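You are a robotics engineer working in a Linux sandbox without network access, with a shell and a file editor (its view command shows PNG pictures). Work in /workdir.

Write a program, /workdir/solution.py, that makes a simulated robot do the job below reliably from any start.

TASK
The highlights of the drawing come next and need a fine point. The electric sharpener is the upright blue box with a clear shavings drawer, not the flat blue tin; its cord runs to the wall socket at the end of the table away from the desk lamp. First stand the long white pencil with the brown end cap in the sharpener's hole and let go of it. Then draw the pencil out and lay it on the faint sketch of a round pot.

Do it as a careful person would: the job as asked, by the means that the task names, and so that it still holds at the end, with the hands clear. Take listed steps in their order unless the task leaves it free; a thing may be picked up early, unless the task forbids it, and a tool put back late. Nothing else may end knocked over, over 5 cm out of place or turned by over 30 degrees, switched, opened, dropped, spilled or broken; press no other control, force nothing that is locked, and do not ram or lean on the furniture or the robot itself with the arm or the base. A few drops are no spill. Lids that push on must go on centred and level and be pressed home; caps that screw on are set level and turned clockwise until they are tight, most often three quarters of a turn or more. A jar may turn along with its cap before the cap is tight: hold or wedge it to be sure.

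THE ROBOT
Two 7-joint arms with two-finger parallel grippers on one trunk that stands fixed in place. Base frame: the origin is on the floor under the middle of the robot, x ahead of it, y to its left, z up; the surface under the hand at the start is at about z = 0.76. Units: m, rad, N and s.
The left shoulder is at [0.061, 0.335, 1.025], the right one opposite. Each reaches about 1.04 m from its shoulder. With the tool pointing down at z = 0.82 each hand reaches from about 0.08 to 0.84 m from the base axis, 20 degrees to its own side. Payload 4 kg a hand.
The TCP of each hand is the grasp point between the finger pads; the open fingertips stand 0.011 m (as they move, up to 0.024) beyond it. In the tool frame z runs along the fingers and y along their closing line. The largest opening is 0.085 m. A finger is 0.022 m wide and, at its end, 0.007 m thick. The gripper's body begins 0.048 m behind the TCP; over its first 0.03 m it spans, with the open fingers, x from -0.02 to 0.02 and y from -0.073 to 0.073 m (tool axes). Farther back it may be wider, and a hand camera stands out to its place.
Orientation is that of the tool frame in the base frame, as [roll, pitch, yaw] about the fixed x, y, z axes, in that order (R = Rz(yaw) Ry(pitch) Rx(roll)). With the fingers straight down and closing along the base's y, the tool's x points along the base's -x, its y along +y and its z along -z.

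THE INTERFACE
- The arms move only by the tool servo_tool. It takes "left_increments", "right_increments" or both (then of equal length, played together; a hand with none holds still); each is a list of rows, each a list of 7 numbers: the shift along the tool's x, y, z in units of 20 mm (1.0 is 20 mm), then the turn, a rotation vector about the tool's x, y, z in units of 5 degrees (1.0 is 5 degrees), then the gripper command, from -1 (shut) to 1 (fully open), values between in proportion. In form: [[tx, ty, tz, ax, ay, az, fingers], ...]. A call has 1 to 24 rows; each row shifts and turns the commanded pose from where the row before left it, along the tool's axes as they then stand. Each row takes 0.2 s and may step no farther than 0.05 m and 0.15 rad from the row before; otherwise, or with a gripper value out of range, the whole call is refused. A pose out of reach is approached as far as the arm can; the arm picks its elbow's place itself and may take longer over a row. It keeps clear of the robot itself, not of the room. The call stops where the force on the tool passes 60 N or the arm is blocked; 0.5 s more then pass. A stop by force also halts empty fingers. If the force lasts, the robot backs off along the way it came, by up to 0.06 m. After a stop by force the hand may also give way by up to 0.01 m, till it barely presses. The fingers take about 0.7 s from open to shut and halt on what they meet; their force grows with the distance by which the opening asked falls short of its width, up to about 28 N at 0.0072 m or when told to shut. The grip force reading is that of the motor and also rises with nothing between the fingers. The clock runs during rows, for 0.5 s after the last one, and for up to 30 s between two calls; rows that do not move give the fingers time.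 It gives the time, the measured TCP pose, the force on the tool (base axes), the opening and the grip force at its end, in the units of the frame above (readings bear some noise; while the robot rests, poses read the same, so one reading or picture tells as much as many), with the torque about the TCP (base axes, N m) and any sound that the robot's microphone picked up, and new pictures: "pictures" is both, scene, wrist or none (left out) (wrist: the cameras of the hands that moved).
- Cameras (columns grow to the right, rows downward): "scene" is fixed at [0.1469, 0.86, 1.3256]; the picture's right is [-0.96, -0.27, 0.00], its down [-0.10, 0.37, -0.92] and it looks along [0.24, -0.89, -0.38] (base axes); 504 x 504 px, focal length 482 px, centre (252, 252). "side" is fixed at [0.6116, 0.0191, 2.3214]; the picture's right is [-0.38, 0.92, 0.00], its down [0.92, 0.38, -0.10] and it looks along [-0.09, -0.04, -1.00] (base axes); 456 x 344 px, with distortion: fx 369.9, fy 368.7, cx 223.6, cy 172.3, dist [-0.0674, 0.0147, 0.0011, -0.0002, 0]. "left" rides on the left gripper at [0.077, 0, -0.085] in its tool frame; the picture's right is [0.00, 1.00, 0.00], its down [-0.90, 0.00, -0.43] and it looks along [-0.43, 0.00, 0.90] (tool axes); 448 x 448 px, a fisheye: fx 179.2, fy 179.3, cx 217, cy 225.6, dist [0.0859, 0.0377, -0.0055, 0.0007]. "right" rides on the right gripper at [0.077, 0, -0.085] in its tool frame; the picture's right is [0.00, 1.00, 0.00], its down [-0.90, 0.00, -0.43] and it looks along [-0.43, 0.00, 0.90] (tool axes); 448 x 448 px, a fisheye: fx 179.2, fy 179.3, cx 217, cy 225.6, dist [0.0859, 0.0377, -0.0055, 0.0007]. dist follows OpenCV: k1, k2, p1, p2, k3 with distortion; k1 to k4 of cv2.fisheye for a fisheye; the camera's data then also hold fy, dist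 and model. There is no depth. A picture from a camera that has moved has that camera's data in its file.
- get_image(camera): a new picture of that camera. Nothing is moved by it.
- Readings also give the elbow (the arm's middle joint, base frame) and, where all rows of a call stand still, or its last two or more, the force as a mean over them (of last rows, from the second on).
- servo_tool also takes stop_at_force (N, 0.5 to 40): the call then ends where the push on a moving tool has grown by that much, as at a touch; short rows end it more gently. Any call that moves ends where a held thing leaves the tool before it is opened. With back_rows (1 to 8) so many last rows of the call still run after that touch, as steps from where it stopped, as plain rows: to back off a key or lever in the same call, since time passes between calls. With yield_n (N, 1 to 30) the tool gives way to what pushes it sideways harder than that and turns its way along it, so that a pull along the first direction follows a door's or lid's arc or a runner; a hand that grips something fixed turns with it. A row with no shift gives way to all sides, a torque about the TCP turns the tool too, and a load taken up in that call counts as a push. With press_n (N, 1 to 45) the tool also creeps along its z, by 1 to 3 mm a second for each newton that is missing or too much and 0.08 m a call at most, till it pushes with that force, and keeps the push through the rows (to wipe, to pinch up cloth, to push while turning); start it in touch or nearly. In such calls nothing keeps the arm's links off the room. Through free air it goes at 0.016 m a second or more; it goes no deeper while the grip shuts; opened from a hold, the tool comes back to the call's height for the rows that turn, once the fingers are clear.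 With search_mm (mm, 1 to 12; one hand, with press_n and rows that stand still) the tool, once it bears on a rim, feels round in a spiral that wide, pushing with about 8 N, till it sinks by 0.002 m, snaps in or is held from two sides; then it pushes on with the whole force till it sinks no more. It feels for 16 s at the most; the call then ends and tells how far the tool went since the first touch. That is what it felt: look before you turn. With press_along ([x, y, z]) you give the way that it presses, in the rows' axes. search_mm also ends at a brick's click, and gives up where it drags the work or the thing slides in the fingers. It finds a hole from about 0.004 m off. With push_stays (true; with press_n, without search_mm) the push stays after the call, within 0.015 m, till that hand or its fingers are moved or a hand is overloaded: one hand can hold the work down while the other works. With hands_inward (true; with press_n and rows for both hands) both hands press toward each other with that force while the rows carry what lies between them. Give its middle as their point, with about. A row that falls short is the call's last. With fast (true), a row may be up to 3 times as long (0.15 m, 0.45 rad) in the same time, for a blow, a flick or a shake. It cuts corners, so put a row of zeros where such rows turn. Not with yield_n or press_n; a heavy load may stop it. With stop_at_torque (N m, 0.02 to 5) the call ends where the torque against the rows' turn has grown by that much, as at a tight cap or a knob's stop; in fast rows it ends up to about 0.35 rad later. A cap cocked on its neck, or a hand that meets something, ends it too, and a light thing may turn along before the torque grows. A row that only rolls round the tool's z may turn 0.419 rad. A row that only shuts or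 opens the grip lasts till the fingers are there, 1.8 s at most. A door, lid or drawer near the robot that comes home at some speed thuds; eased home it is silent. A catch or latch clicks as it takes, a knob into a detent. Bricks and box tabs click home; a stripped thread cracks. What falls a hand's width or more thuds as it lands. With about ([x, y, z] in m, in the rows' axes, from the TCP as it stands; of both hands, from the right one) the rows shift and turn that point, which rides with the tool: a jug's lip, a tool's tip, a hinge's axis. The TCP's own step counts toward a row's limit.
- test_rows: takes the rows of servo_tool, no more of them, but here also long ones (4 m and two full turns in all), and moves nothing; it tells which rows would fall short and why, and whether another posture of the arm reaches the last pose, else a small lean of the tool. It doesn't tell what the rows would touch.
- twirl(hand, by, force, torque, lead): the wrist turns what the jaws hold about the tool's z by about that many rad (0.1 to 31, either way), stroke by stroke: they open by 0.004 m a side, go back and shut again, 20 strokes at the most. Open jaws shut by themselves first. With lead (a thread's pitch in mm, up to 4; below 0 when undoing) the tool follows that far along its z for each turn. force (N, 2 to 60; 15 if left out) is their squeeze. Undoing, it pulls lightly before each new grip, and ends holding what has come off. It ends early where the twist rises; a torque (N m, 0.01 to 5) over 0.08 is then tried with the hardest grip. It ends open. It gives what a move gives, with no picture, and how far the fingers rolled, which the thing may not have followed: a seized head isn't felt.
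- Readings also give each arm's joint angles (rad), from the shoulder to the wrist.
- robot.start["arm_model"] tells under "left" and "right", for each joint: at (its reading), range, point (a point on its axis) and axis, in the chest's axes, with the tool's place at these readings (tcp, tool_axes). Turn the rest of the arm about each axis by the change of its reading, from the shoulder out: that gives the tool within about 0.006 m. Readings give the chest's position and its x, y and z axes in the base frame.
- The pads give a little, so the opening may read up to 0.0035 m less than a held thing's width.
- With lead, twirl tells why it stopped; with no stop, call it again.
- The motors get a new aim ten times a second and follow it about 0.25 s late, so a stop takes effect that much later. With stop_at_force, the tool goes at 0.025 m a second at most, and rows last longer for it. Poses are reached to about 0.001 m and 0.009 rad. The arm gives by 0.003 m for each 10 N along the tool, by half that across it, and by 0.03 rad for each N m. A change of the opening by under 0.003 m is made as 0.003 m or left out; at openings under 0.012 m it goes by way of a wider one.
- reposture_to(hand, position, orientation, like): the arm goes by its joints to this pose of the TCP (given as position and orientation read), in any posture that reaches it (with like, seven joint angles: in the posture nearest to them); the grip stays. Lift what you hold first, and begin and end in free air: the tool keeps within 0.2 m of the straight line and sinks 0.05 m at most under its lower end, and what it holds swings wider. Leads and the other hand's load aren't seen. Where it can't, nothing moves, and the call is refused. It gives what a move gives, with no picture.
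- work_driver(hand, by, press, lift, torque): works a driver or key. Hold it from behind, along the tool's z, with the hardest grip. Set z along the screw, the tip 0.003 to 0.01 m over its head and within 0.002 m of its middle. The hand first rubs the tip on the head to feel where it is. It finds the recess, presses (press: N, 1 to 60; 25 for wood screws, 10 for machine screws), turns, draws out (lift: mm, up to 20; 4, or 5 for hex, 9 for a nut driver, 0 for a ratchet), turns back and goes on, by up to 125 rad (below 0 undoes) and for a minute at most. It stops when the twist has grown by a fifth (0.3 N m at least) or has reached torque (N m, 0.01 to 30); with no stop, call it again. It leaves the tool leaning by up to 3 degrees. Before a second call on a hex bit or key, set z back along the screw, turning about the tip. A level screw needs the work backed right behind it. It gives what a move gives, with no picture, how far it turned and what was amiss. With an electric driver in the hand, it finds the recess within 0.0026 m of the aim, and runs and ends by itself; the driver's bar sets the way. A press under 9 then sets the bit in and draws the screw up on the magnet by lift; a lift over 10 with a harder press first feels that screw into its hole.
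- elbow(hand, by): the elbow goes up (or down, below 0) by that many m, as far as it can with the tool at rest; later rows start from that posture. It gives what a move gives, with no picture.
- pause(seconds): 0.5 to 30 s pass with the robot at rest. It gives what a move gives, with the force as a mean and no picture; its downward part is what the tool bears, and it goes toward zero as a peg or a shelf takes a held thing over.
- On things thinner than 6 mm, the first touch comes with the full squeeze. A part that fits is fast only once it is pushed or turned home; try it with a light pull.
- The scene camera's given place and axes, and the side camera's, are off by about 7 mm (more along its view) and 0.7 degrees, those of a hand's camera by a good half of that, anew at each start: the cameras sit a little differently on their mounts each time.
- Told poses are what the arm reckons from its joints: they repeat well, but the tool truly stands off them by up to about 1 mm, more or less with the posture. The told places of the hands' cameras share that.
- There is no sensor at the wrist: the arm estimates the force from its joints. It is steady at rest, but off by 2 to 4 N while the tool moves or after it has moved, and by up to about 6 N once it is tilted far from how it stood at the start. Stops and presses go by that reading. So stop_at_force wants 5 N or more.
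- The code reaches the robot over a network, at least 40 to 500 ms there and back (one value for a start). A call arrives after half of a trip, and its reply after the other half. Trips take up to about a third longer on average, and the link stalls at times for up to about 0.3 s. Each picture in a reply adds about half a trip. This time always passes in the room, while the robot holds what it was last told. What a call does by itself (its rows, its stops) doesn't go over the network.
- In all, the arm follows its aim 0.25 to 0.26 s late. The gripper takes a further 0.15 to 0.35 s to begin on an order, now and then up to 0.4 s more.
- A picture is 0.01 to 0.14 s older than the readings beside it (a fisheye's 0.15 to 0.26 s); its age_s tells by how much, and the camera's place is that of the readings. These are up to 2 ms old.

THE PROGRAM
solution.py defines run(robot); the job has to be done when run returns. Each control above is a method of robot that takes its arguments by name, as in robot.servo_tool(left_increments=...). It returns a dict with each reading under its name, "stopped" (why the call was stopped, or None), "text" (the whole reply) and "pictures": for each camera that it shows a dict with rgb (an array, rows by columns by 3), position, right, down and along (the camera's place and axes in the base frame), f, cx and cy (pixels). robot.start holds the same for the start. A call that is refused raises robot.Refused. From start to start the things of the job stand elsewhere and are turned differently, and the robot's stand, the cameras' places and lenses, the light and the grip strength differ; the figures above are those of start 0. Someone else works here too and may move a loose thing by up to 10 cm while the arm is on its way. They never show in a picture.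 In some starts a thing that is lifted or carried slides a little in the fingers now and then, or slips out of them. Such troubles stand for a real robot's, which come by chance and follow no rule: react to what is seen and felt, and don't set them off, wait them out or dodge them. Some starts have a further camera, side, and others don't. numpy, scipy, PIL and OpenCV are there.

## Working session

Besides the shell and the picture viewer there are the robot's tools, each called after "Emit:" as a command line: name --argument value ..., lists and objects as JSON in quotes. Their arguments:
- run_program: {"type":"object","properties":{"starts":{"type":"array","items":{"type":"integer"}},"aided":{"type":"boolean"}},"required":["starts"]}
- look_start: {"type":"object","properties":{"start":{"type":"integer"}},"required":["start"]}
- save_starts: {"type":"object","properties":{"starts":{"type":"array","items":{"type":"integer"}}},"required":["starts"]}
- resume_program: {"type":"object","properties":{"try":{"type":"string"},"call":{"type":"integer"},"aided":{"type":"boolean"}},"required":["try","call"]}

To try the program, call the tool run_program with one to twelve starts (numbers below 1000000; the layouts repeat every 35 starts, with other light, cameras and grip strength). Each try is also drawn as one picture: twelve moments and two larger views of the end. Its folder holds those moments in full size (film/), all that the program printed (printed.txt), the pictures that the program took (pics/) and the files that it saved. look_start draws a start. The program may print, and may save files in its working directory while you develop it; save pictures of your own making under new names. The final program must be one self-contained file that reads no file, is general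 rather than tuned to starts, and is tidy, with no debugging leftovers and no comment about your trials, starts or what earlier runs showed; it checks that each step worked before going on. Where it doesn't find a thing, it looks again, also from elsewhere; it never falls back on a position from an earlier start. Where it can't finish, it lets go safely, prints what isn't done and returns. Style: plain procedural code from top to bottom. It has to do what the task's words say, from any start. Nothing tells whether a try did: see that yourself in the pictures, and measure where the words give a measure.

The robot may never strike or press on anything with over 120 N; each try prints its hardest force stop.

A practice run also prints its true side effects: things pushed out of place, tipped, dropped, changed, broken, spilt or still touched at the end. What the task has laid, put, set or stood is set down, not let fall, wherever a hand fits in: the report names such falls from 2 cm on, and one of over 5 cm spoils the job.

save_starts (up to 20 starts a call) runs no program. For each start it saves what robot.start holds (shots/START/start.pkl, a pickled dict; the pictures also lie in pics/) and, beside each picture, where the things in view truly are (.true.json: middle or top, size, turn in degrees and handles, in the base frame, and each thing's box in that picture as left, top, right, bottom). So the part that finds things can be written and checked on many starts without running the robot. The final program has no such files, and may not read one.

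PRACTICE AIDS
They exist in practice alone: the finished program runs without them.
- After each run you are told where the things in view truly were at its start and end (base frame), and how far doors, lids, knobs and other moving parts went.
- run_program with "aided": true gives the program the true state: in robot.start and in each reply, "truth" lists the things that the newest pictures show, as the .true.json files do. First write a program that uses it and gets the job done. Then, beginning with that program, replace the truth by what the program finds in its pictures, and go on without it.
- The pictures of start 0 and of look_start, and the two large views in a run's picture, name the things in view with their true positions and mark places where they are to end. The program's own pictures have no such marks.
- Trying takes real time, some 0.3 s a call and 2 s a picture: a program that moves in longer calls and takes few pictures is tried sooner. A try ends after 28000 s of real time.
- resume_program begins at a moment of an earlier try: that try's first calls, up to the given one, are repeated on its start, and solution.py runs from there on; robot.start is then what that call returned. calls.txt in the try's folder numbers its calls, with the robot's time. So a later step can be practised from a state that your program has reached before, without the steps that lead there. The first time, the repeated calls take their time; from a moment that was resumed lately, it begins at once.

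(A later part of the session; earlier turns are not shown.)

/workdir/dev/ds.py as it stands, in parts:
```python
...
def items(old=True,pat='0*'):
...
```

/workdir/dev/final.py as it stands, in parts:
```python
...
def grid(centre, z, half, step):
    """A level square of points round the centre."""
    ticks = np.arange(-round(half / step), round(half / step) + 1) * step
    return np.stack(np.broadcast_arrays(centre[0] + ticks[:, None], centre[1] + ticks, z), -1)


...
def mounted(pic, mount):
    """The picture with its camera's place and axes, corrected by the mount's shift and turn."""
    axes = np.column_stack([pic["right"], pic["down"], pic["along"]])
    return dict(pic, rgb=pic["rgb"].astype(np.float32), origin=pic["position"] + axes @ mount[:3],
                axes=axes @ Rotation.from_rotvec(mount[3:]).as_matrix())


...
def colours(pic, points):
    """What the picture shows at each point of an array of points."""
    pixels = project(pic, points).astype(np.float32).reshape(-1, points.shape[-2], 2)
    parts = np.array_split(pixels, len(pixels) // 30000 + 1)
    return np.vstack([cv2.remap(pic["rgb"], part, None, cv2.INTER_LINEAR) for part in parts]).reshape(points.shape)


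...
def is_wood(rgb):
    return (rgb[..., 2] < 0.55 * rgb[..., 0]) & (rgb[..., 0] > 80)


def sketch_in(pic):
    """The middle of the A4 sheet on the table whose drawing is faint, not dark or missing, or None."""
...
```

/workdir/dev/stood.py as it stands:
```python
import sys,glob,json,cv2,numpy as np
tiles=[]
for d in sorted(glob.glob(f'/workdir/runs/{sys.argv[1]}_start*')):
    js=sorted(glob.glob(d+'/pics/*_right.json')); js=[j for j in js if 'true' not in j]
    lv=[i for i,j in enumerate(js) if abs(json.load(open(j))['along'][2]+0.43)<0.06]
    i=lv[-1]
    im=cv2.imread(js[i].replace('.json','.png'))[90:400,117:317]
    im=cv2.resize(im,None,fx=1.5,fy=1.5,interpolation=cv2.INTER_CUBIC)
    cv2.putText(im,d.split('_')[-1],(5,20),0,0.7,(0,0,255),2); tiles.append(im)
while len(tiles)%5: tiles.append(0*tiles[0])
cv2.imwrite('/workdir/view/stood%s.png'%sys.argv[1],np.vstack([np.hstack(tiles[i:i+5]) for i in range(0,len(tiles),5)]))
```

View /workdir/view/stood018.png

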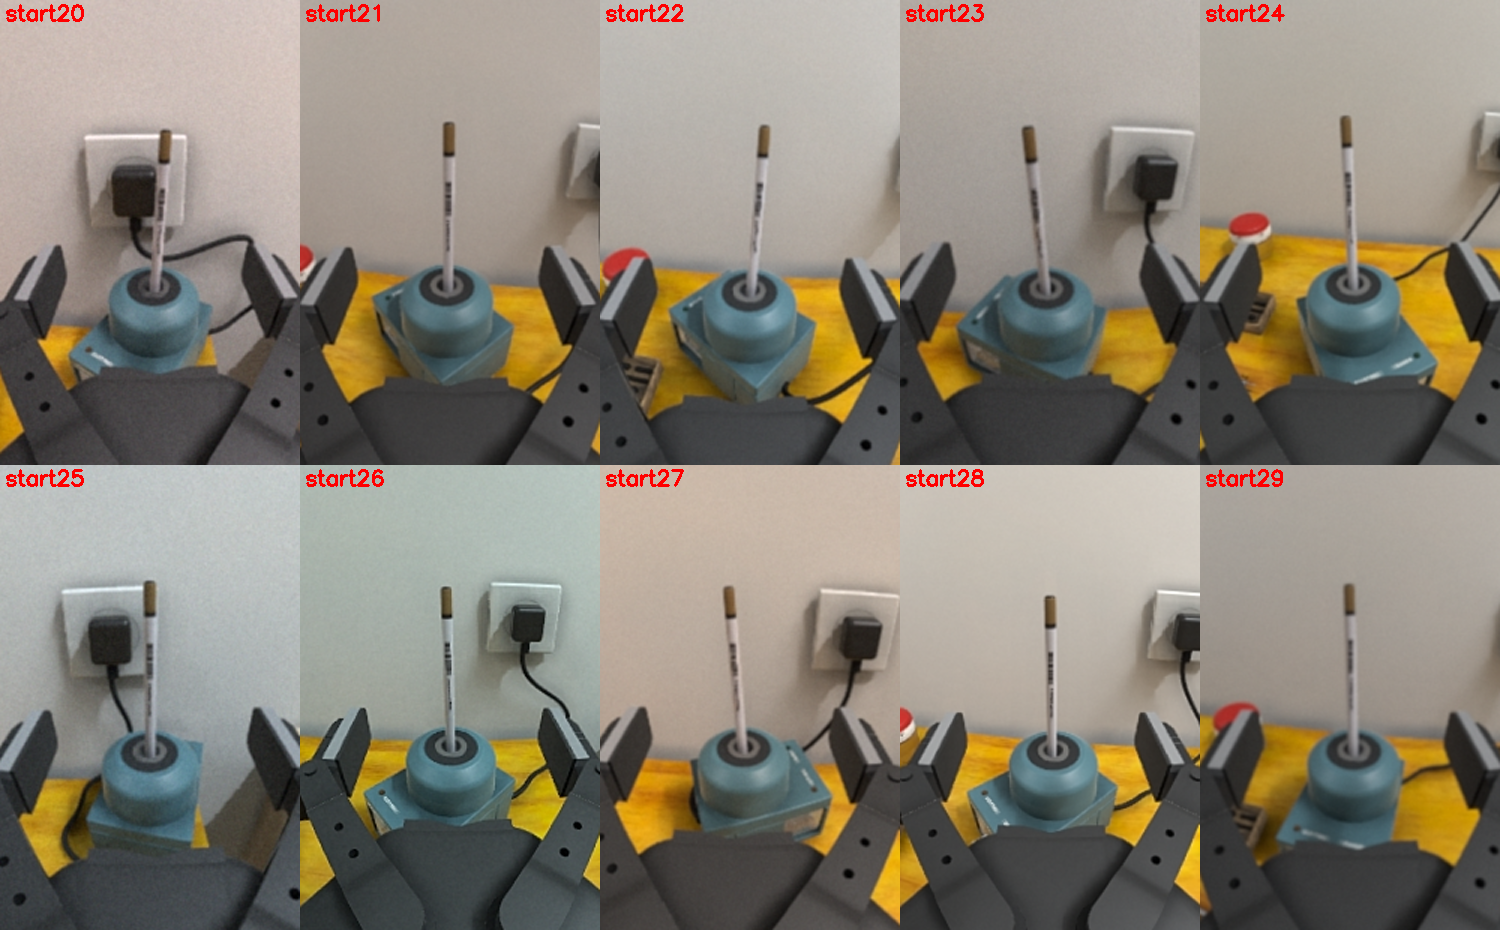

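Emit:
run_program --starts '[30,31,32,33,34]'

```text
start 30: the program ran to its end; ended at 164 s after 74 calls; force stops 0; side effects: none; picture: runs/019_start30/film.png
truly, at the start (base frame, m): white charcoal pencil middle [0.355, -0.25, 0.764], turned -144.0 degrees; sharpener top [0.812, -0.207, 0.825], turned -101.0 degrees; pot sketch middle [0.652, 0.299, 0.76], its own corners [[0.509, 0.411, 0.76], [0.499, 0.201, 0.76], [0.796, 0.188, 0.76], [0.805, 0.397, 0.76]], 100% lying open; sponge middle [0.505, -0.36, 0.776]; soft charcoal pencil middle [0.567, 0.125, 0.763], turned -170.0 degrees; medium charcoal pencil middle [0.6, 0.114, 0.763], turned -168.0 degrees; sandpaper block middle [0.52, -0.12, 0.764], turned -70.0 degrees; electric eraser middle [0.637, -0.34, 0.769], turned 0.0 degrees; hard charcoal pencil middle [0.64, -0.285, 0.763], turned -4.0 degrees; thin paper stump middle [0.63, -0.245, 0.764], turned 5.0 degrees; medium charcoal pencil middle [0.65, 0.133, 0.763], turned -168.0 degrees; soft charcoal pencil middle [0.642, 0.096, 0.763], turned -170.0 degrees; small blending brush middle [0.64, -0.2, 0.764], turned -13.0 degrees; soft charcoal pencil middle [0.657, 0.152, 0.763], turned -163.0 degrees; medium charcoal pencil middle [0.668, 0.121, 0.763], turned 12.0 degrees; soft charcoal pencil middle [0.673, 0.146, 0.763], turned -168.0 degrees
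truly, at the end (base frame, m): white charcoal pencil middle [0.651, 0.301, 0.764], turned 67.0 degrees; sharpener top [0.812, -0.207, 0.825], turned -101.0 degrees; pot sketch middle [0.652, 0.299, 0.76], its own corners [[0.509, 0.411, 0.76], [0.499, 0.201, 0.76], [0.795, 0.187, 0.76], [0.805, 0.397, 0.76]], 100% lying open; sponge middle [0.505, -0.36, 0.776]; medium charcoal pencil middle [0.37, 0.45, 0.763], turned -90.0 degrees; paper blending stump middle [0.29, 0.45, 0.766], turned -90.0 degrees; electric eraser middle [0.637, -0.34, 0.769], turned 0.0 degrees; drawing board middle [0.58, -0.715, 0.809], turned -90.0 degrees; finished leaf study middle [0.615, 0.645, 0.76], its own corners [[0.461, 0.742, 0.76], [0.472, 0.532, 0.76], [0.769, 0.548, 0.762], [0.758, 0.757, 0.76]], 100% lying open; pencil pot middle [0.74, -0.36, 0.81], turned -90.0 degrees; hard charcoal pencil middle [0.64, -0.285, 0.763], turned -4.0 degrees; thin paper stump middle [0.63, -0.245, 0.764], turned 5.0 degrees; drawing board clip middle [0.722, -0.715, 0.814], turned to -0.0 degrees (shut 0.0, open 32.0)
truly, parts that move: electric eraser button slides from 0 (shut) to 2 (open) mm: -0 at the start, -0 to -0 on the way, -0 at the end; compass leg turns from 0 (shut) to 45 (open) degrees: 0 at the start, 0 to 0 on the way, 0 at the end; drawing board clip turns from 0 (shut) to 32 (open) degrees: -0 at the start, -0 to -0 on the way, -0 at the end
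Done: the pencil stood in the sharpener and now lies on the pot sketch.

start 31: the program ran to its end; ended at 261 s after 108 calls; force stops 0; side effects: none; picture: runs/019_start31/film.png
truly, at the start (base frame, m): white charcoal pencil middle [0.37, -0.012, 0.764], turned 133.0 degrees; sharpener top [0.985, -0.273, 0.825], turned -91.0 degrees; pot sketch middle [0.652, 0.349, 0.76], its own corners [[0.509, 0.461, 0.76], [0.499, 0.251, 0.76], [0.796, 0.238, 0.76], [0.805, 0.447, 0.76]], 100% lying open; sandpaper block middle [0.52, -0.07, 0.764], turned -70.0 degrees; sponge middle [0.505, -0.31, 0.776]; thin paper stump middle [0.63, -0.195, 0.764], turned 5.0 degrees; small blending brush middle [0.64, -0.15, 0.764], turned -13.0 degrees; hard charcoal pencil middle [0.64, -0.235, 0.763], turned -4.0 degrees; vinyl eraser middle [0.61, 0.02, 0.766], turned 15.0 degrees; electric eraser middle [0.637, -0.29, 0.769], turned 0.0 degrees; soft charcoal pencil middle [0.567, 0.175, 0.763], turned -170.0 degrees; medium charcoal pencil middle [0.6, 0.164, 0.763], turned -168.0 degrees; soft charcoal pencil middle [0.642, 0.146, 0.763], turned -170.0 degrees; medium charcoal pencil middle [0.65, 0.183, 0.763], turned -168.0 degrees; soft charcoal pencil middle [0.657, 0.202, 0.763], turned -163.0 degrees; medium charcoal pencil middle [0.668, 0.171, 0.763], turned 12.0 degrees
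truly, at the end (base frame, m): white charcoal pencil middle [0.654, 0.351, 0.764], turned 113.0 degrees; sharpener top [0.985, -0.273, 0.825], turned -91.0 degrees; pot sketch middle [0.653, 0.349, 0.76], its own corners [[0.509, 0.461, 0.76], [0.499, 0.251, 0.76], [0.796, 0.238, 0.76], [0.806, 0.447, 0.76]], 100% lying open; medium charcoal pencil middle [0.37, 0.5, 0.763], turned -90.0 degrees; drawing board middle [0.58, -0.665, 0.809], turned -90.0 degrees; sponge middle [0.505, -0.31, 0.776]; paper blending stump middle [0.29, 0.5, 0.766], turned -90.0 degrees; electric eraser middle [0.637, -0.29, 0.769], turned 0.0 degrees; drawing board clip middle [0.722, -0.665, 0.814], turned to -0.0 degrees (shut 0.0, open 32.0); finished leaf study middle [0.615, 0.695, 0.76], its own corners [[0.461, 0.792, 0.76], [0.472, 0.582, 0.76], [0.769, 0.598, 0.762], [0.758, 0.807, 0.76]], 100% lying open; pencil pot middle [0.74, -0.31, 0.81], turned -90.0 degrees; hard charcoal pencil middle [0.64, -0.235, 0.763], turned -4.0 degrees; soft charcoal pencil middle [0.567, 0.175, 0.763], turned -170.0 degrees
truly, parts that move: electric eraser button slides from 0 (shut) to 2 (open) mm: -0 at the start, -0 to -0 on the way, -0 at the end; compass leg turns from 0 (shut) to 45 (open) degrees: 0 at the start, 0 to 0 on the way, 0 at the end; pastel box lid turns from 0 (shut) to 105 (open) degrees: -0 at the start, -0 to -0 on the way, -0 at the end; drawing board clip turns from 0 (shut) to 32 (open) degrees: -0 at the start, -0 to -0 on the way, -0 at the end; dial turns from 0 (shut) to 355 (open) degrees: 0 at the start, 0 to 0 on the way, 0 at the end
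Done: the pencil stood in the sharpener and now lies on the pot sketch.

start 32: the program ran to its end; ended at 165 s after 74 calls; force stops 0; side effects: none; picture: runs/019_start32/film.png
truly, at the start (base frame, m): white charcoal pencil middle [0.371, -0.038, 0.764], turned -90.0 degrees; sharpener top [0.911, -0.399, 0.825], turned 123.0 degrees; pot sketch middle [0.652, 0.199, 0.76], its own corners [[0.509, 0.311, 0.76], [0.499, 0.101, 0.76], [0.796, 0.088, 0.76], [0.805, 0.297, 0.76]], 100% lying open; soft charcoal pencil middle [0.567, 0.025, 0.763], turned -170.0 degrees; medium charcoal pencil middle [0.6, 0.014, 0.763], turned -168.0 degrees; medium charcoal pencil middle [0.37, 0.35, 0.763], turned -90.0 degrees; soft charcoal pencil middle [0.657, 0.052, 0.763], turned -163.0 degrees; medium charcoal pencil middle [0.65, 0.033, 0.763], turned -168.0 degrees; soft charcoal pencil middle [0.642, -0.004, 0.763], turned -170.0 degrees; medium charcoal pencil middle [0.668, 0.021, 0.763], turned 12.0 degrees; paper blending stump middle [0.29, 0.35, 0.766], turned -90.0 degrees; soft charcoal pencil middle [0.673, 0.046, 0.763], turned -168.0 degrees; sandpaper block middle [0.52, -0.22, 0.764], turned -70.0 degrees; sponge middle [0.505, -0.46, 0.776]; vinyl eraser middle [0.61, -0.13, 0.766], turned 15.0 degrees; large blending brush middle [0.729, 0.005, 0.764], turned 48.0 degrees
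truly, at the end (base frame, m): white charcoal pencil middle [0.653, 0.203, 0.764], turned 62.0 degrees; sharpener top [0.911, -0.399, 0.825], turned 123.0 degrees; pot sketch middle [0.652, 0.199, 0.76], its own corners [[0.509, 0.311, 0.76], [0.499, 0.101, 0.76], [0.796, 0.088, 0.76], [0.805, 0.297, 0.76]], 100% lying open; sponge middle [0.505, -0.46, 0.776]; electric eraser middle [0.637, -0.44, 0.769], turned 0.0 degrees; finished leaf study middle [0.615, 0.545, 0.76], its own corners [[0.461, 0.642, 0.76], [0.472, 0.432, 0.76], [0.769, 0.448, 0.762], [0.758, 0.657, 0.76]], 100% lying open; medium charcoal pencil middle [0.37, 0.35, 0.763], turned -90.0 degrees; hard charcoal pencil middle [0.64, -0.385, 0.763], turned -4.0 degrees; thin paper stump middle [0.63, -0.345, 0.764], turned 5.0 degrees; pencil pot middle [0.74, -0.46, 0.81], turned -90.0 degrees; paper blending stump middle [0.29, 0.35, 0.766], turned -90.0 degrees; small blending brush middle [0.64, -0.3, 0.764], turned -13.0 degrees; sandpaper block middle [0.52, -0.22, 0.764], turned -70.0 degrees; lamp shade middle [0.671, 0.85, 1.165], turned to 0.0 degrees (shut 0.0, open -40.0); drawing board middle [0.58, -0.815, 0.809], turned -90.0 degrees
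truly, parts that move: lamp shade turns from 0 (shut) to -40 (open) degrees: 0 at the start, 0 to 0 on the way, 0 at the end; compass leg turns from 0 (shut) to 45 (open) degrees: 0 at the start, 0 to 0 on the way, 0 at the end; electric eraser button slides from 0 (shut) to 2 (open) mm: -0 at the start, -0 to -0 on the way, -0 at the end; dial turns from 0 (shut) to 355 (open) degrees: 0 at the start, 0 to 0 on the way, 0 at the end
Done: the pencil stood in the sharpener and now lies on the pot sketch.

start 33: the program ran to its end; ended at 173 s after 73 calls; force stops 0; side effects: none; picture: runs/019_start33/film.png
truly, at the start (base frame, m): white charcoal pencil middle [0.234, -0.079, 0.764], turned -127.0 degrees; sharpener top [0.847, -0.216, 0.825], turned 92.0 degrees; pot sketch middle [0.652, 0.249, 0.76], its own corners [[0.509, 0.361, 0.76], [0.499, 0.151, 0.76], [0.796, 0.138, 0.76], [0.805, 0.347, 0.76]], 100% lying open; soft charcoal pencil middle [0.567, 0.075, 0.763], turned -170.0 degrees; sandpaper block middle [0.52, -0.17, 0.764], turned -70.0 degrees; medium charcoal pencil middle [0.6, 0.064, 0.763], turned -168.0 degrees; medium charcoal pencil middle [0.37, 0.4, 0.763], turned -90.0 degrees; sponge middle [0.505, -0.41, 0.776]; soft charcoal pencil middle [0.657, 0.102, 0.763], turned -163.0 degrees; paper blending stump middle [0.29, 0.4, 0.766], turned -90.0 degrees; medium charcoal pencil middle [0.65, 0.083, 0.763], turned -168.0 degrees; soft charcoal pencil middle [0.642, 0.046, 0.763], turned -170.0 degrees; medium charcoal pencil middle [0.668, 0.071, 0.763], turned 12.0 degrees; soft charcoal pencil middle [0.673, 0.096, 0.763], turned -168.0 degrees; thin paper stump middle [0.63, -0.295, 0.764], turned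 5.0 degrees; small blending brush middle [0.64, -0.25, 0.764], turned -13.0 degrees
truly, at the end (base frame, m): white charcoal pencil middle [0.651, 0.255, 0.764], turned 64.0 degrees; sharpener top [0.847, -0.216, 0.825], turned 92.0 degrees; pot sketch middle [0.653, 0.25, 0.76], its own corners [[0.509, 0.361, 0.76], [0.5, 0.151, 0.76], [0.796, 0.138, 0.76], [0.806, 0.348, 0.76]], 100% lying open; sponge middle [0.505, -0.41, 0.776]; medium charcoal pencil middle [0.37, 0.4, 0.763], turned -90.0 degrees; electric eraser middle [0.637, -0.39, 0.769], turned 0.0 degrees; finished leaf study middle [0.615, 0.595, 0.76], its own corners [[0.461, 0.692, 0.76], [0.472, 0.482, 0.76], [0.769, 0.498, 0.762], [0.758, 0.707, 0.76]], 100% lying open; paper blending stump middle [0.29, 0.4, 0.766], turned -90.0 degrees; hard charcoal pencil middle [0.64, -0.335, 0.763], turned -4.0 degrees; pencil pot middle [0.74, -0.41, 0.81], turned -90.0 degrees; thin paper stump middle [0.63, -0.295, 0.764], turned 5.0 degrees; drawing board middle [0.58, -0.765, 0.809], turned -90.0 degrees; small blending brush middle [0.64, -0.25, 0.764], turned -13.0 degrees; sandpaper block middle [0.52, -0.17, 0.764], turned -70.0 degrees
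truly, parts that move: electric eraser button slides from 0 (shut) to 2 (open) mm: -0 at the start, -0 to -0 on the way, -0 at the end; compass leg turns from 0 (shut) to 45 (open) degrees: 0 at the start, 0 to 0 on the way, 0 at the end; dial turns from 0 (shut) to 355 (open) degrees: 0 at the start, 0 to 0 on the way, 0 at the end
Done: the pencil stood in the sharpener and now lies on the pot sketch.

start 34: the program ran to its end; ended at 160 s after 74 calls; force stops 0; side effects: none; picture: runs/019_start34/film.png
truly, at the start (base frame, m): white charcoal pencil middle [0.418, 0.066, 0.764], turned -34.0 degrees; sharpener top [0.892, -0.171, 0.825], turned -36.0 degrees; pot sketch middle [0.652, 0.299, 0.76], its own corners [[0.509, 0.411, 0.76], [0.499, 0.201, 0.76], [0.796, 0.188, 0.76], [0.805, 0.397, 0.76]], 100% lying open; soft charcoal pencil middle [0.567, 0.125, 0.763], turned -170.0 degrees; medium charcoal pencil middle [0.6, 0.114, 0.763], turned -168.0 degrees; sandpaper block middle [0.52, -0.12, 0.764], turned -70.0 degrees; soft charcoal pencil middle [0.657, 0.152, 0.763], turned -163.0 degrees; medium charcoal pencil middle [0.37, 0.45, 0.763], turned -90.0 degrees; medium charcoal pencil middle [0.65, 0.133, 0.763], turned -168.0 degrees; soft charcoal pencil middle [0.673, 0.146, 0.763], turned -168.0 degrees; medium charcoal pencil middle [0.668, 0.121, 0.763], turned 12.0 degrees; soft charcoal pencil middle [0.642, 0.096, 0.763], turned -170.0 degrees; vinyl eraser middle [0.61, -0.03, 0.766], turned 15.0 degrees; paper blending stump middle [0.29, 0.45, 0.766], turned -90.0 degrees; small blending brush middle [0.64, -0.2, 0.764], turned -13.0 degrees; thin paper stump middle [0.63, -0.245, 0.764], turned 5.0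 degrees
truly, at the end (base frame, m): white charcoal pencil middle [0.657, 0.293, 0.764], turned 66.0 degrees; sharpener top [0.892, -0.171, 0.825], turned -36.0 degrees; pot sketch middle [0.652, 0.299, 0.76], its own corners [[0.509, 0.411, 0.76], [0.499, 0.202, 0.76], [0.796, 0.187, 0.76], [0.806, 0.397, 0.76]], 100% lying open; sponge middle [0.505, -0.36, 0.776]; medium charcoal pencil middle [0.37, 0.45, 0.763], turned -90.0 degrees; paper blending stump middle [0.29, 0.45, 0.766], turned -90.0 degrees; electric eraser middle [0.637, -0.34, 0.769], turned 0.0 degrees; drawing board middle [0.58, -0.715, 0.809], turned -90.0 degrees; finished leaf study middle [0.615, 0.645, 0.76], its own corners [[0.461, 0.742, 0.76], [0.472, 0.532, 0.76], [0.769, 0.548, 0.762], [0.758, 0.757, 0.76]], 100% lying open; pencil pot middle [0.74, -0.36, 0.81], turned -90.0 degrees; hard charcoal pencil middle [0.64, -0.285, 0.763], turned -4.0 degrees; thin paper stump middle [0.63, -0.245, 0.764], turned 5.0 degrees; drawing board clip middle [0.722, -0.715, 0.814], turned to -0.0 degrees (shut 0.0, open 32.0)
truly, parts that move: electric eraser button slides from 0 (shut) to 2 (open) mm: -0 at the start, -0 to -0 on the way, -0 at the end; compass leg turns from 0 (shut) to 45 (open) degrees: 0 at the start, 0 to 0 on the way, 0 at the end; dial turns from 0 (shut) to 355 (open) degrees: 0 at the start, 0 to 0 on the way, 0 at the end; drawing board clip turns from 0 (shut) to 32 (open) degrees: -0 at the start, -0 to -0 on the way, -0 at the end
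Done: the pencil stood in the sharpener and now lies on the pot sketch.
```

```bash
cd /workdir; python3 dev/stood.py 019; cmp solution.py runs/019_start34/solution.py && cmp solution.py runs/018_start20/solution.py && echo "solution.py is the file that was tried"; cat runs/018_*/printed.txt runs/019_*/printed.txt | sort | uniq -c
python3 - <<'E'
import glob,cv2,numpy as np
tiles=[]
for d in sorted(glob.glob('/workdir/runs/01[89]_start*')):
    f=sorted(glob.glob(d+'/pics/*_left.png'))[-1]
    im=cv2.imread(f)[60:300,170:410]; im=cv2.resize(im,(300,300),interpolation=cv2.INTER_CUBIC)
    cv2.putText(im,d.split('_')[-1],(5,20),0,0.7,(0,0,255),2); tiles.append(im)
ends=np.vstack([np.hstack(tiles[i:i+5]) for i in range(0,15,5)])
cv2.imwrite('/workdir/view/ends.png',ends)
E
```

```text
solution.py is the file that was tried
     15 Done: the pencil stood in the sharpener and now lies on the pot sketch.
      1 Setback: stopped in row 5 (right hand): the held thing left the tool; the commanded pose is now the measured one
```

View /workdir/view/stood019.png

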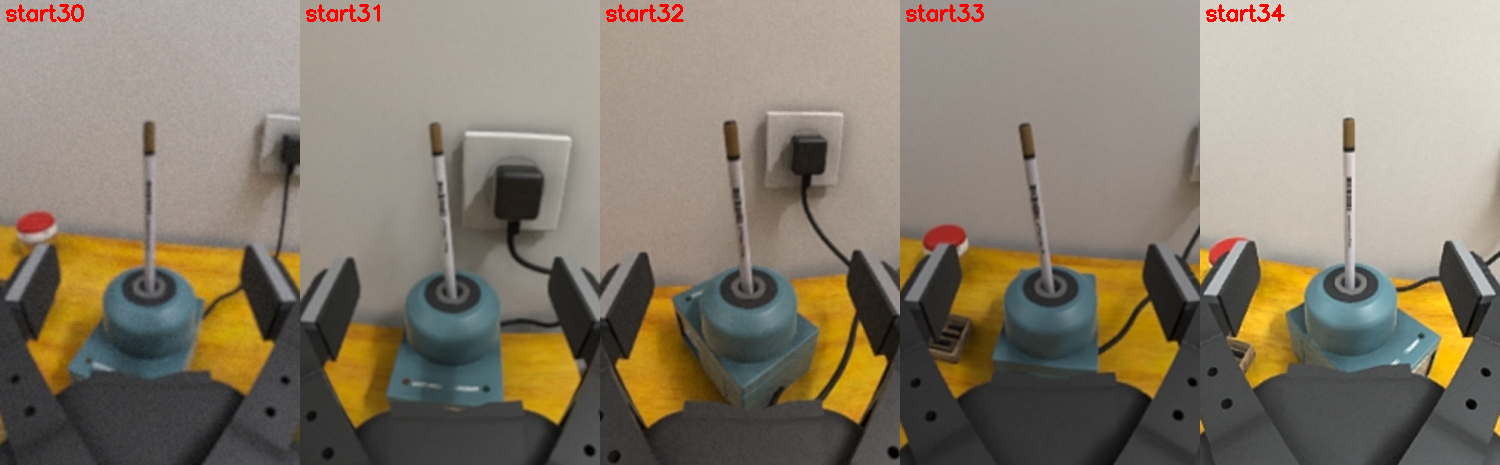

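View /workdir/view/ends.png

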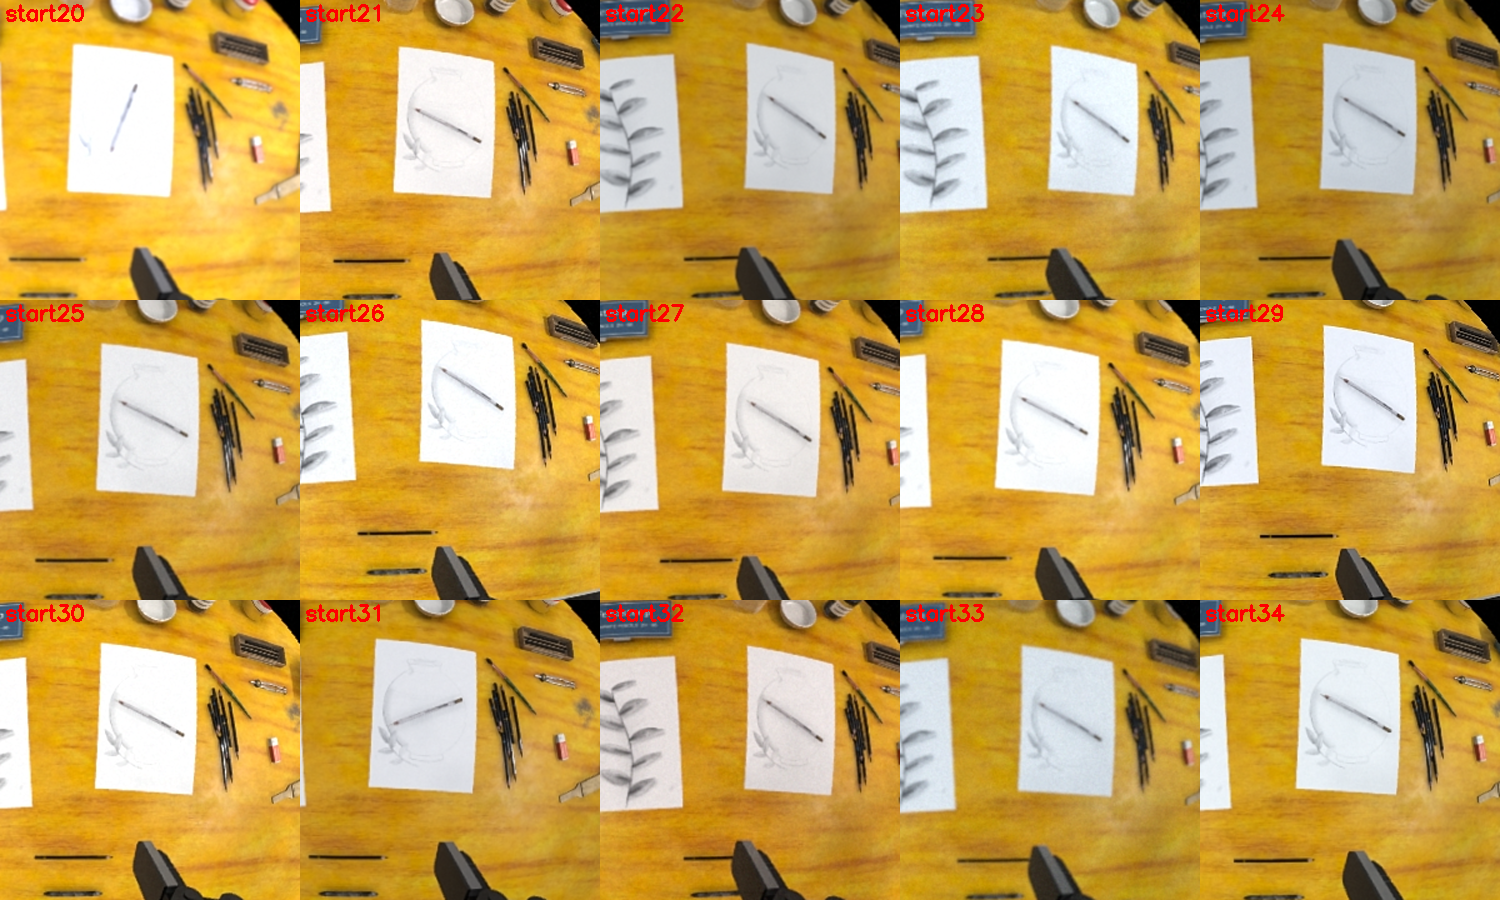

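```bash
cd /workdir/dev; cat > t19.py <<'E'
import glob,json,cv2,numpy as np,final as F,sys
def load(f):
    j=json.load(open(f.replace('.png','.json'))); j={k:(np.array(v) if isinstance(v,list) else v) for k,v in j.items()}
    j['rgb']=cv2.imread(f)[...,::-1]; return F.mounted(j,np.zeros(6))
def sheets(pic):
    points = F.grid([0.65, 0.25], F.TABLE, 0.65, 0.002)
    rgb = F.colours(pic, points)
    paper = ((rgb[..., 2] > 0.7 * rgb[..., 0]) & (rgb[..., 2] > 90)).astype(np.uint8)
    paper = cv2.morphologyEx(paper, cv2.MORPH_OPEN, np.ones((5, 5)))
    grey = cv2.GaussianBlur(rgb.mean(-1), (0, 0), 1) + 1
    ink = 1 - grey / cv2.morphologyEx(grey, cv2.MORPH_CLOSE, np.ones((21, 21)))
    out=[]
    for outline in cv2.findContours(paper, cv2.RETR_EXTERNAL, cv2.CHAIN_APPROX_SIMPLE)[0]:
        middle, size, turn = cv2.minAreaRect(outline)
        if abs(0.002 * np.sort(size) - [0.21, 0.297]).max() > 0.03: continue
        boxes = [cv2.boxPoints((middle, np.add(size, margin), turn)).astype(np.int32) for margin in (-16, 4, 16)]
        inside, sheet, outside = (cv2.fillConvexPoly(np.zeros_like(paper), box, 1) > 0 for box in boxes)
        b,f=np.percentile(ink[inside], [96, 99])
        out.append((points[round(middle[1]), round(middle[0])][:2].round(2).tolist(),round(float(F.is_wood(rgb[outside & ~sheet]).mean()),2),round(float(b),3),round(float(f),3),round(float((rgb[inside].min(-1)>250).mean()),2)))
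    return out
if __name__=='__main__':
  for d in sorted(glob.glob('/workdir/runs/01[23789]_start*')):
    for f in sorted(glob.glob(d+'/pics/*_left.png'))[1:]:
        p=load(f)
        if p['origin'][2]>1.1 and p['origin'][1]>0.25 and abs(p['along'][1])<0.05: print(d[14:],f[-12:-9],p['origin'].round(2),sheets(p))
E
python3 t19.py > /tmp/t19.txt; wc -l /tmp/t19.txt; grep -E "^01[89]" /tmp/t19.txt
```

```text
95 /tmp/t19.txt
018_start20 078 [0.53 0.48 1.18] [([0.65, 0.35], 1.0, 0.044, 0.088, 0.36), ([0.61, 0.69], 0.98, 0.305, 0.394, 0.19)]
018_start20 096 [0.53 0.48 1.18] [([0.65, 0.35], 1.0, 0.007, 0.037, 0.97), ([0.61, 0.69], 0.97, 0.268, 0.36, 0.7)]
018_start20 099 [0.6  0.28 1.2 ] [([0.65, 0.35], 1.0, 0.019, 0.054, 0.95), ([0.61, 0.69], 0.93, 0.277, 0.358, 0.48)]
018_start20 142 [0.53 0.48 1.18] [([0.65, 0.35], 1.0, 0.033, 0.128, 0.95), ([0.61, 0.69], 0.96, 0.233, 0.328, 0.76)]
018_start21 080 [0.53 0.48 1.18] [([0.64, 0.3], 1.0, 0.075, 0.14, 0.0), ([0.61, 0.65], 0.99, 0.344, 0.447, 0.0)]
018_start21 098 [0.53 0.48 1.18] [([0.64, 0.3], 1.0, 0.132, 0.24, 0.03), ([0.61, 0.65], 0.99, 0.338, 0.44, 0.17)]
018_start22 079 [0.53 0.48 1.18] [([0.66, 0.2], 1.0, 0.064, 0.118, 0.0), ([0.62, 0.79], 0.97, 0.007, 0.011, 0.0), ([0.62, 0.55], 0.99, 0.335, 0.432, 0.0)]
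018_start22 097 [0.53 0.48 1.18] [([0.66, 0.2], 1.0, 0.148, 0.266, 0.0), ([0.62, 0.79], 0.97, 0.007, 0.011, 0.0), ([0.62, 0.55], 0.99, 0.335, 0.433, 0.0)]
018_start23 081 [0.53 0.48 1.18] [([0.65, 0.19], 1.0, 0.072, 0.123, 0.0), ([0.62, 0.78], 0.98, 0.018, 0.022, 0.0), ([0.62, 0.54], 0.99, 0.334, 0.431, 0.0)]
018_start23 099 [0.53 0.48 1.18] [([0.65, 0.19], 1.0, 0.147, 0.252, 0.0), ([0.62, 0.78], 0.97, 0.017, 0.02, 0.0), ([0.62, 0.54], 0.99, 0.331, 0.429, 0.0)]
018_start24 107 [0.53 0.48 1.18] [([0.66, 0.25], 1.0, 0.073, 0.13, 0.0), ([0.62, 0.6], 0.99, 0.342, 0.439, 0.0)]
018_start24 124 [0.53 0.48 1.18] [([0.66, 0.25], 1.0, 0.154, 0.27, 0.0), ([0.62, 0.6], 0.99, 0.34, 0.439, 0.0)]
018_start25 133 [0.53 0.48 1.18] [([0.65, 0.3], 1.0, 0.076, 0.136, 0.0), ([0.61, 0.64], 0.99, 0.342, 0.439, 0.0)]
018_start25 149 [0.53 0.48 1.18] [([0.65, 0.3], 1.0, 0.142, 0.263, 0.0), ([0.61, 0.64], 0.99, 0.339, 0.435, 0.0)]
018_start26 078 [0.53 0.48 1.18] [([0.71, 0.25], 1.0, 0.054, 0.12, 0.54), ([0.67, 0.6], 1.0, 0.332, 0.437, 0.65), ([0.15, 0.6], 0.27, 0.084, 0.126, 0.0)]
018_start26 097 [0.53 0.48 1.18] [([0.71, 0.25], 1.0, 0.141, 0.271, 0.74), ([0.67, 0.6], 1.0, 0.339, 0.446, 0.4), ([0.15, 0.6], 0.26, 0.079, 0.121, 0.0)]
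018_start27 080 [0.53 0.48 1.18] [([0.65, 0.24], 1.0, 0.077, 0.134, 0.0), ([0.61, 0.59], 0.99, 0.345, 0.446, 0.0)]
018_start27 098 [0.53 0.48 1.18] [([0.65, 0.24], 1.0, 0.148, 0.271, 0.0), ([0.61, 0.59], 0.99, 0.344, 0.441, 0.0)]
018_start28 079 [0.53 0.48 1.18] [([0.65, 0.3], 1.0, 0.069, 0.125, 0.0), ([0.62, 0.65], 0.99, 0.333, 0.432, 0.0)]
018_start28 098 [0.53 0.48 1.18] [([0.65, 0.3], 1.0, 0.126, 0.238, 0.64), ([0.62, 0.65], 0.99, 0.328, 0.426, 0.39)]
018_start29 079 [0.53 0.48 1.18] [([0.7, 0.25], 1.0, 0.071, 0.135, 0.19), ([0.66, 0.6], 0.99, 0.351, 0.458, 0.35)]
018_start29 097 [0.53 0.48 1.18] [([0.7, 0.25], 1.0, 0.161, 0.289, 0.0), ([0.66, 0.6], 0.99, 0.353, 0.461, 0.0)]
019_start30 079 [0.53 0.48 1.18] [([0.65, 0.3], 1.0, 0.078, 0.137, 0.0), ([0.62, 0.64], 0.99, 0.355, 0.456, 0.0)]
019_start30 097 [0.53 0.48 1.18] [([0.65, 0.3], 1.0, 0.129, 0.251, 0.83), ([0.62, 0.64], 0.99, 0.349, 0.45, 0.63)]
019_start31 078 [0.53 0.48 1.18] [([0.65, 0.35], 1.0, 0.069, 0.128, 0.0), ([0.62, 0.7], 0.99, 0.345, 0.443, 0.0)]
019_start31 095 [0.53 0.48 1.18] [([0.65, 0.35], 1.0, 0.07, 0.129, 0.0), ([0.62, 0.7], 0.99, 0.341, 0.44, 0.0)]
019_start31 137 [0.53 0.48 1.18] [([0.65, 0.35], 1.0, 0.131, 0.225, 0.0), ([0.62, 0.7], 0.99, 0.344, 0.445, 0.0)]
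019_start32 078 [0.53 0.48 1.18] [([0.65, 0.2], 1.0, 0.073, 0.127, 0.0), ([0.62, 0.79], 0.99, 0.019, 0.024, 0.0), ([0.62, 0.55], 0.99, 0.352, 0.453, 0.0)]
019_start32 096 [0.53 0.48 1.18] [([0.65, 0.2], 1.0, 0.162, 0.274, 0.0), ([0.62, 0.79], 0.99, 0.018, 0.021, 0.0), ([0.62, 0.55], 1.0, 0.351, 0.452, 0.0)]
019_start33 078 [0.53 0.48 1.18] [([0.65, 0.26], 1.0, 0.071, 0.124, 0.0), ([0.61, 0.6], 0.97, 0.318, 0.409, 0.0)]
019_start33 096 [0.53 0.48 1.18] [([0.65, 0.26], 1.0, 0.138, 0.243, 0.0), ([0.61, 0.6], 0.97, 0.317, 0.403, 0.0)]
019_start34 079 [0.53 0.48 1.18] [([0.66, 0.29], 1.0, 0.074, 0.133, 0.0), ([0.62, 0.65], 0.99, 0.346, 0.449, 0.0)]
019_start34 097 [0.53 0.48 1.18] [([0.66, 0.29], 1.0, 0.138, 0.255, 0.0), ([0.62, 0.65], 0.99, 0.341, 0.442, 0.0)]
```

```bash
cd /workdir/dev; cat > t20.py <<'E'
import glob,numpy as np,t19,final as F,collections
rows=collections.defaultdict(list); blank=[]
for d in sorted(glob.glob('/workdir/runs/0*_start*')):
    st=int(d.split('start')[-1])
    for f in sorted(glob.glob(d+'/pics/*_left.png'))[1:]:
        try: p=t19.load(f)
        except Exception: continue
        if p['origin'][2]>1.1 and p['origin'][1]>0.25 and abs(p['along'][1])<0.05:
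            for (xy,wood,b,fi,sat) in t19.sheets(p):
                if wood>0.5 and 0.17<xy[1]<0.38 and xy[0]>0.6:
                    w=np.median(F.colours(p,F.grid([0.42,0.2],F.TABLE,0.05,0.005)).reshape(-1,3),0)
                    rows[st].append((fi,sat,w[0]))
                elif wood>0.5 and b<0.19: blank.append((fi,sat))
print(len(rows),'starts',sum(map(len,rows.values())),'pictures')
for st,v in sorted(rows.items(),key=lambda kv:min(x[0] for x in kv[1]))[:10]: print(st,[(a,b,int(c)) for a,b,c in v][:8])
print('blank',len(blank),sorted(blank)[-8:])
E
python3 t20.py
```

```text
98 starts 224 pictures
20 [(0.088, 0.36, 187), (0.037, 0.97, 254), (0.054, 0.95, 247), (0.128, 0.95, 254)]
51 [(0.062, 0.74, 246), (0.122, 0.48, 227), (0.161, 0.95, 254), (0.039, 0.86, 252), (0.084, 0.9, 242), (0.165, 0.95, 254)]
110 [(0.058, 0.83, 233), (0.087, 0.94, 239), (0.169, 0.94, 254)]
120 [(0.072, 0.78, 233), (0.152, 0.9, 252)]
107 [(0.099, 0.51, 217), (0.085, 0.69, 224), (0.278, 0.49, 220)]
117 [(0.125, 0.0, 204), (0.1, 0.0, 220), (0.276, 0.0, 206)]
42 [(0.111, 0.49, 224), (0.271, 0.0, 220)]
116 [(0.111, 0.0, 175), (0.279, 0.0, 188)]
109 [(0.113, 0.0, 192), (0.295, 0.0, 191)]
19 [(0.115, 0.72, 214)]
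blank 95 [(0.235, 0.0), (0.236, 0.0), (0.249, 0.0), (0.252, 0.31), (0.265, 0.0), (0.271, 0.0), (0.273, 0.0), (0.306, 0.0)]
```

```bash
cd /workdir/dev; cat > t21.py <<'E'
import glob,numpy as np,t19,final as F
n=0
for d in sorted(glob.glob('/workdir/runs/0*_start*')):
    for f in sorted(glob.glob(d+'/pics/*_left.png'))[1:]:
        try: p=t19.load(f)
        except Exception: continue
        if p['origin'][2]>1.1 and p['origin'][1]>0.25 and abs(p['along'][1])<0.05:
            S=t19.sheets(p)
            for (xy,wood,b,fi,sat) in S:
                if wood>0.5 and b<0.19 and fi>0.03 and not(0.17<xy[1]<0.38 and xy[0]>0.6):
                    n+=1
                    if n<30: print(d[14:],f[-12:-9],xy,b,fi,sat,'| others',[s[0] for s in S if s[0]!=xy])
print(n)
E
python3 t21.py
```

```text
007_start2 148 [0.61, 0.78] 0.086 0.249 0.0 | others []
007_start2 199 [0.61, 0.79] 0.108 0.271 0.0 | others []
007_start2 248 [0.61, 0.78] 0.106 0.235 0.0 | others []
007_start2 297 [0.61, 0.78] 0.102 0.252 0.31 | others []
007_start2 345 [0.61, 0.78] 0.107 0.236 0.0 | others []
007_start2 393 [0.61, 0.78] 0.103 0.265 0.0 | others []
009_start46 276 [0.67, 0.79] 0.122 0.306 0.0 | others [[0.7, 0.2], [0.67, 0.55]]
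009_start46 324 [0.67, 0.79] 0.108 0.273 0.0 | others [[0.67, 0.55]]
014_start108 099 [0.61, 0.78] 0.069 0.111 0.0 | others [[0.65, 0.2]]
014_start108 156 [0.61, 0.78] 0.045 0.078 0.0 | others [[0.65, 0.19]]
014_start108 201 [0.61, 0.78] 0.054 0.09 0.0 | others [[0.65, 0.19]]
014_start108 318 [0.61, 0.78] 0.047 0.078 0.0 | others [[0.65, 0.19]]
12
```

```bash
cd /workdir/dev; python3 - <<'E'
import t19,cv2,numpy as np,final as F
ims=[]
for f in ['014_start108/pics/099','014_start108/pics/156','009_start46/pics/276']:
    f='/workdir/runs/'+f+'_left.png'; p=t19.load(f); print(f,t19.sheets(p),F.sketch_in(p)); ims.append(cv2.imread(f))
cv2.imwrite('/workdir/view/z.png',np.hstack(ims))
E
head -c 1500 /workdir/runs/009_start46/printed.txt; echo; head -c 1200 /workdir/runs/014_start108/printed.txt
```

```text
/workdir/runs/014_start108/pics/099_left.png [([0.65, 0.2], 0.6, 0.545, 0.579, 0.0), ([0.61, 0.78], 0.65, 0.069, 0.111, 0.0)] [0.614 0.784 0.76 ]
/workdir/runs/014_start108/pics/156_left.png [([0.65, 0.19], 0.57, 0.531, 0.607, 0.0), ([0.61, 0.78], 0.67, 0.045, 0.078, 0.0)] [0.614 0.784 0.76 ]
/workdir/runs/009_start46/pics/276_left.png [([0.7, 0.2], 0.88, 0.497, 0.562, 0.0), ([0.67, 0.79], 0.64, 0.122, 0.306, 0.0), ([0.67, 0.55], 0.78, 0.472, 0.641, 0.0)] [0.672 0.792 0.76 ]
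Setback: the pencil has slid too far in the fingers
Setback: the pencil is not seen standing in the hole
Setback: the pencil has slid too far in the fingers
Setback: the pencil is not seen standing in the hole
Setback: the pencil is not seen standing in the hole
Setback: the pencil is not seen standing in the hole
Not done: the pencil was not laid on the pot sketch.
time 689.1

Setback: test: the held thing left the tool
Setback: the pencil is not seen standing in the hole
Setback: the pencil is not where it was seen
Setback: the pencil is not where it was seen
Setback: the pencil is not where it was seen
Setback: the pencil is not where it was seen
Setback: the pencil is not where it was seen
Setback: the pencil is not where it was seen
Not done: the pencil was not laid on the pot sketch, nor seen standing in the sharpener.
time 685.6
```

View /workdir/view/z.png

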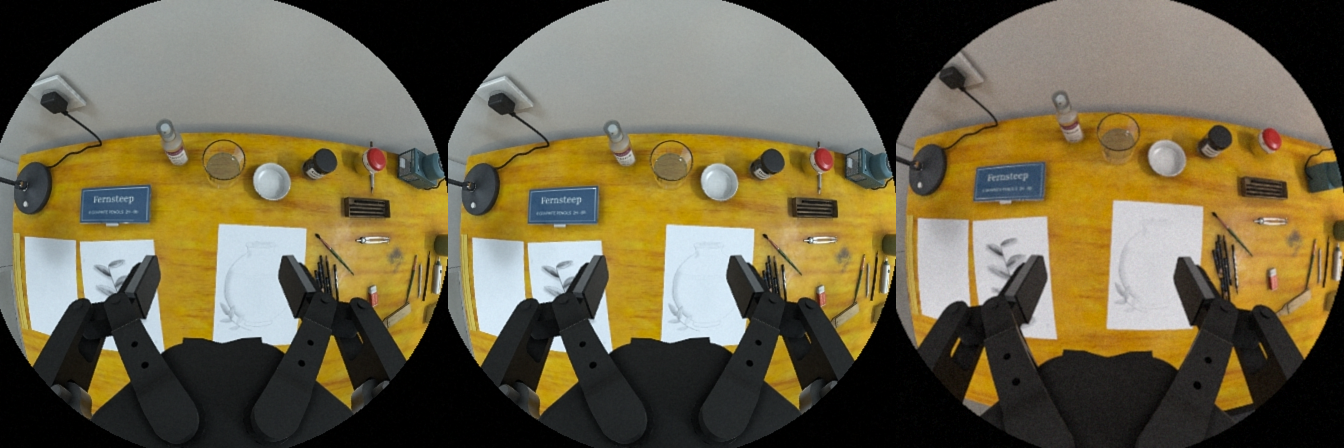

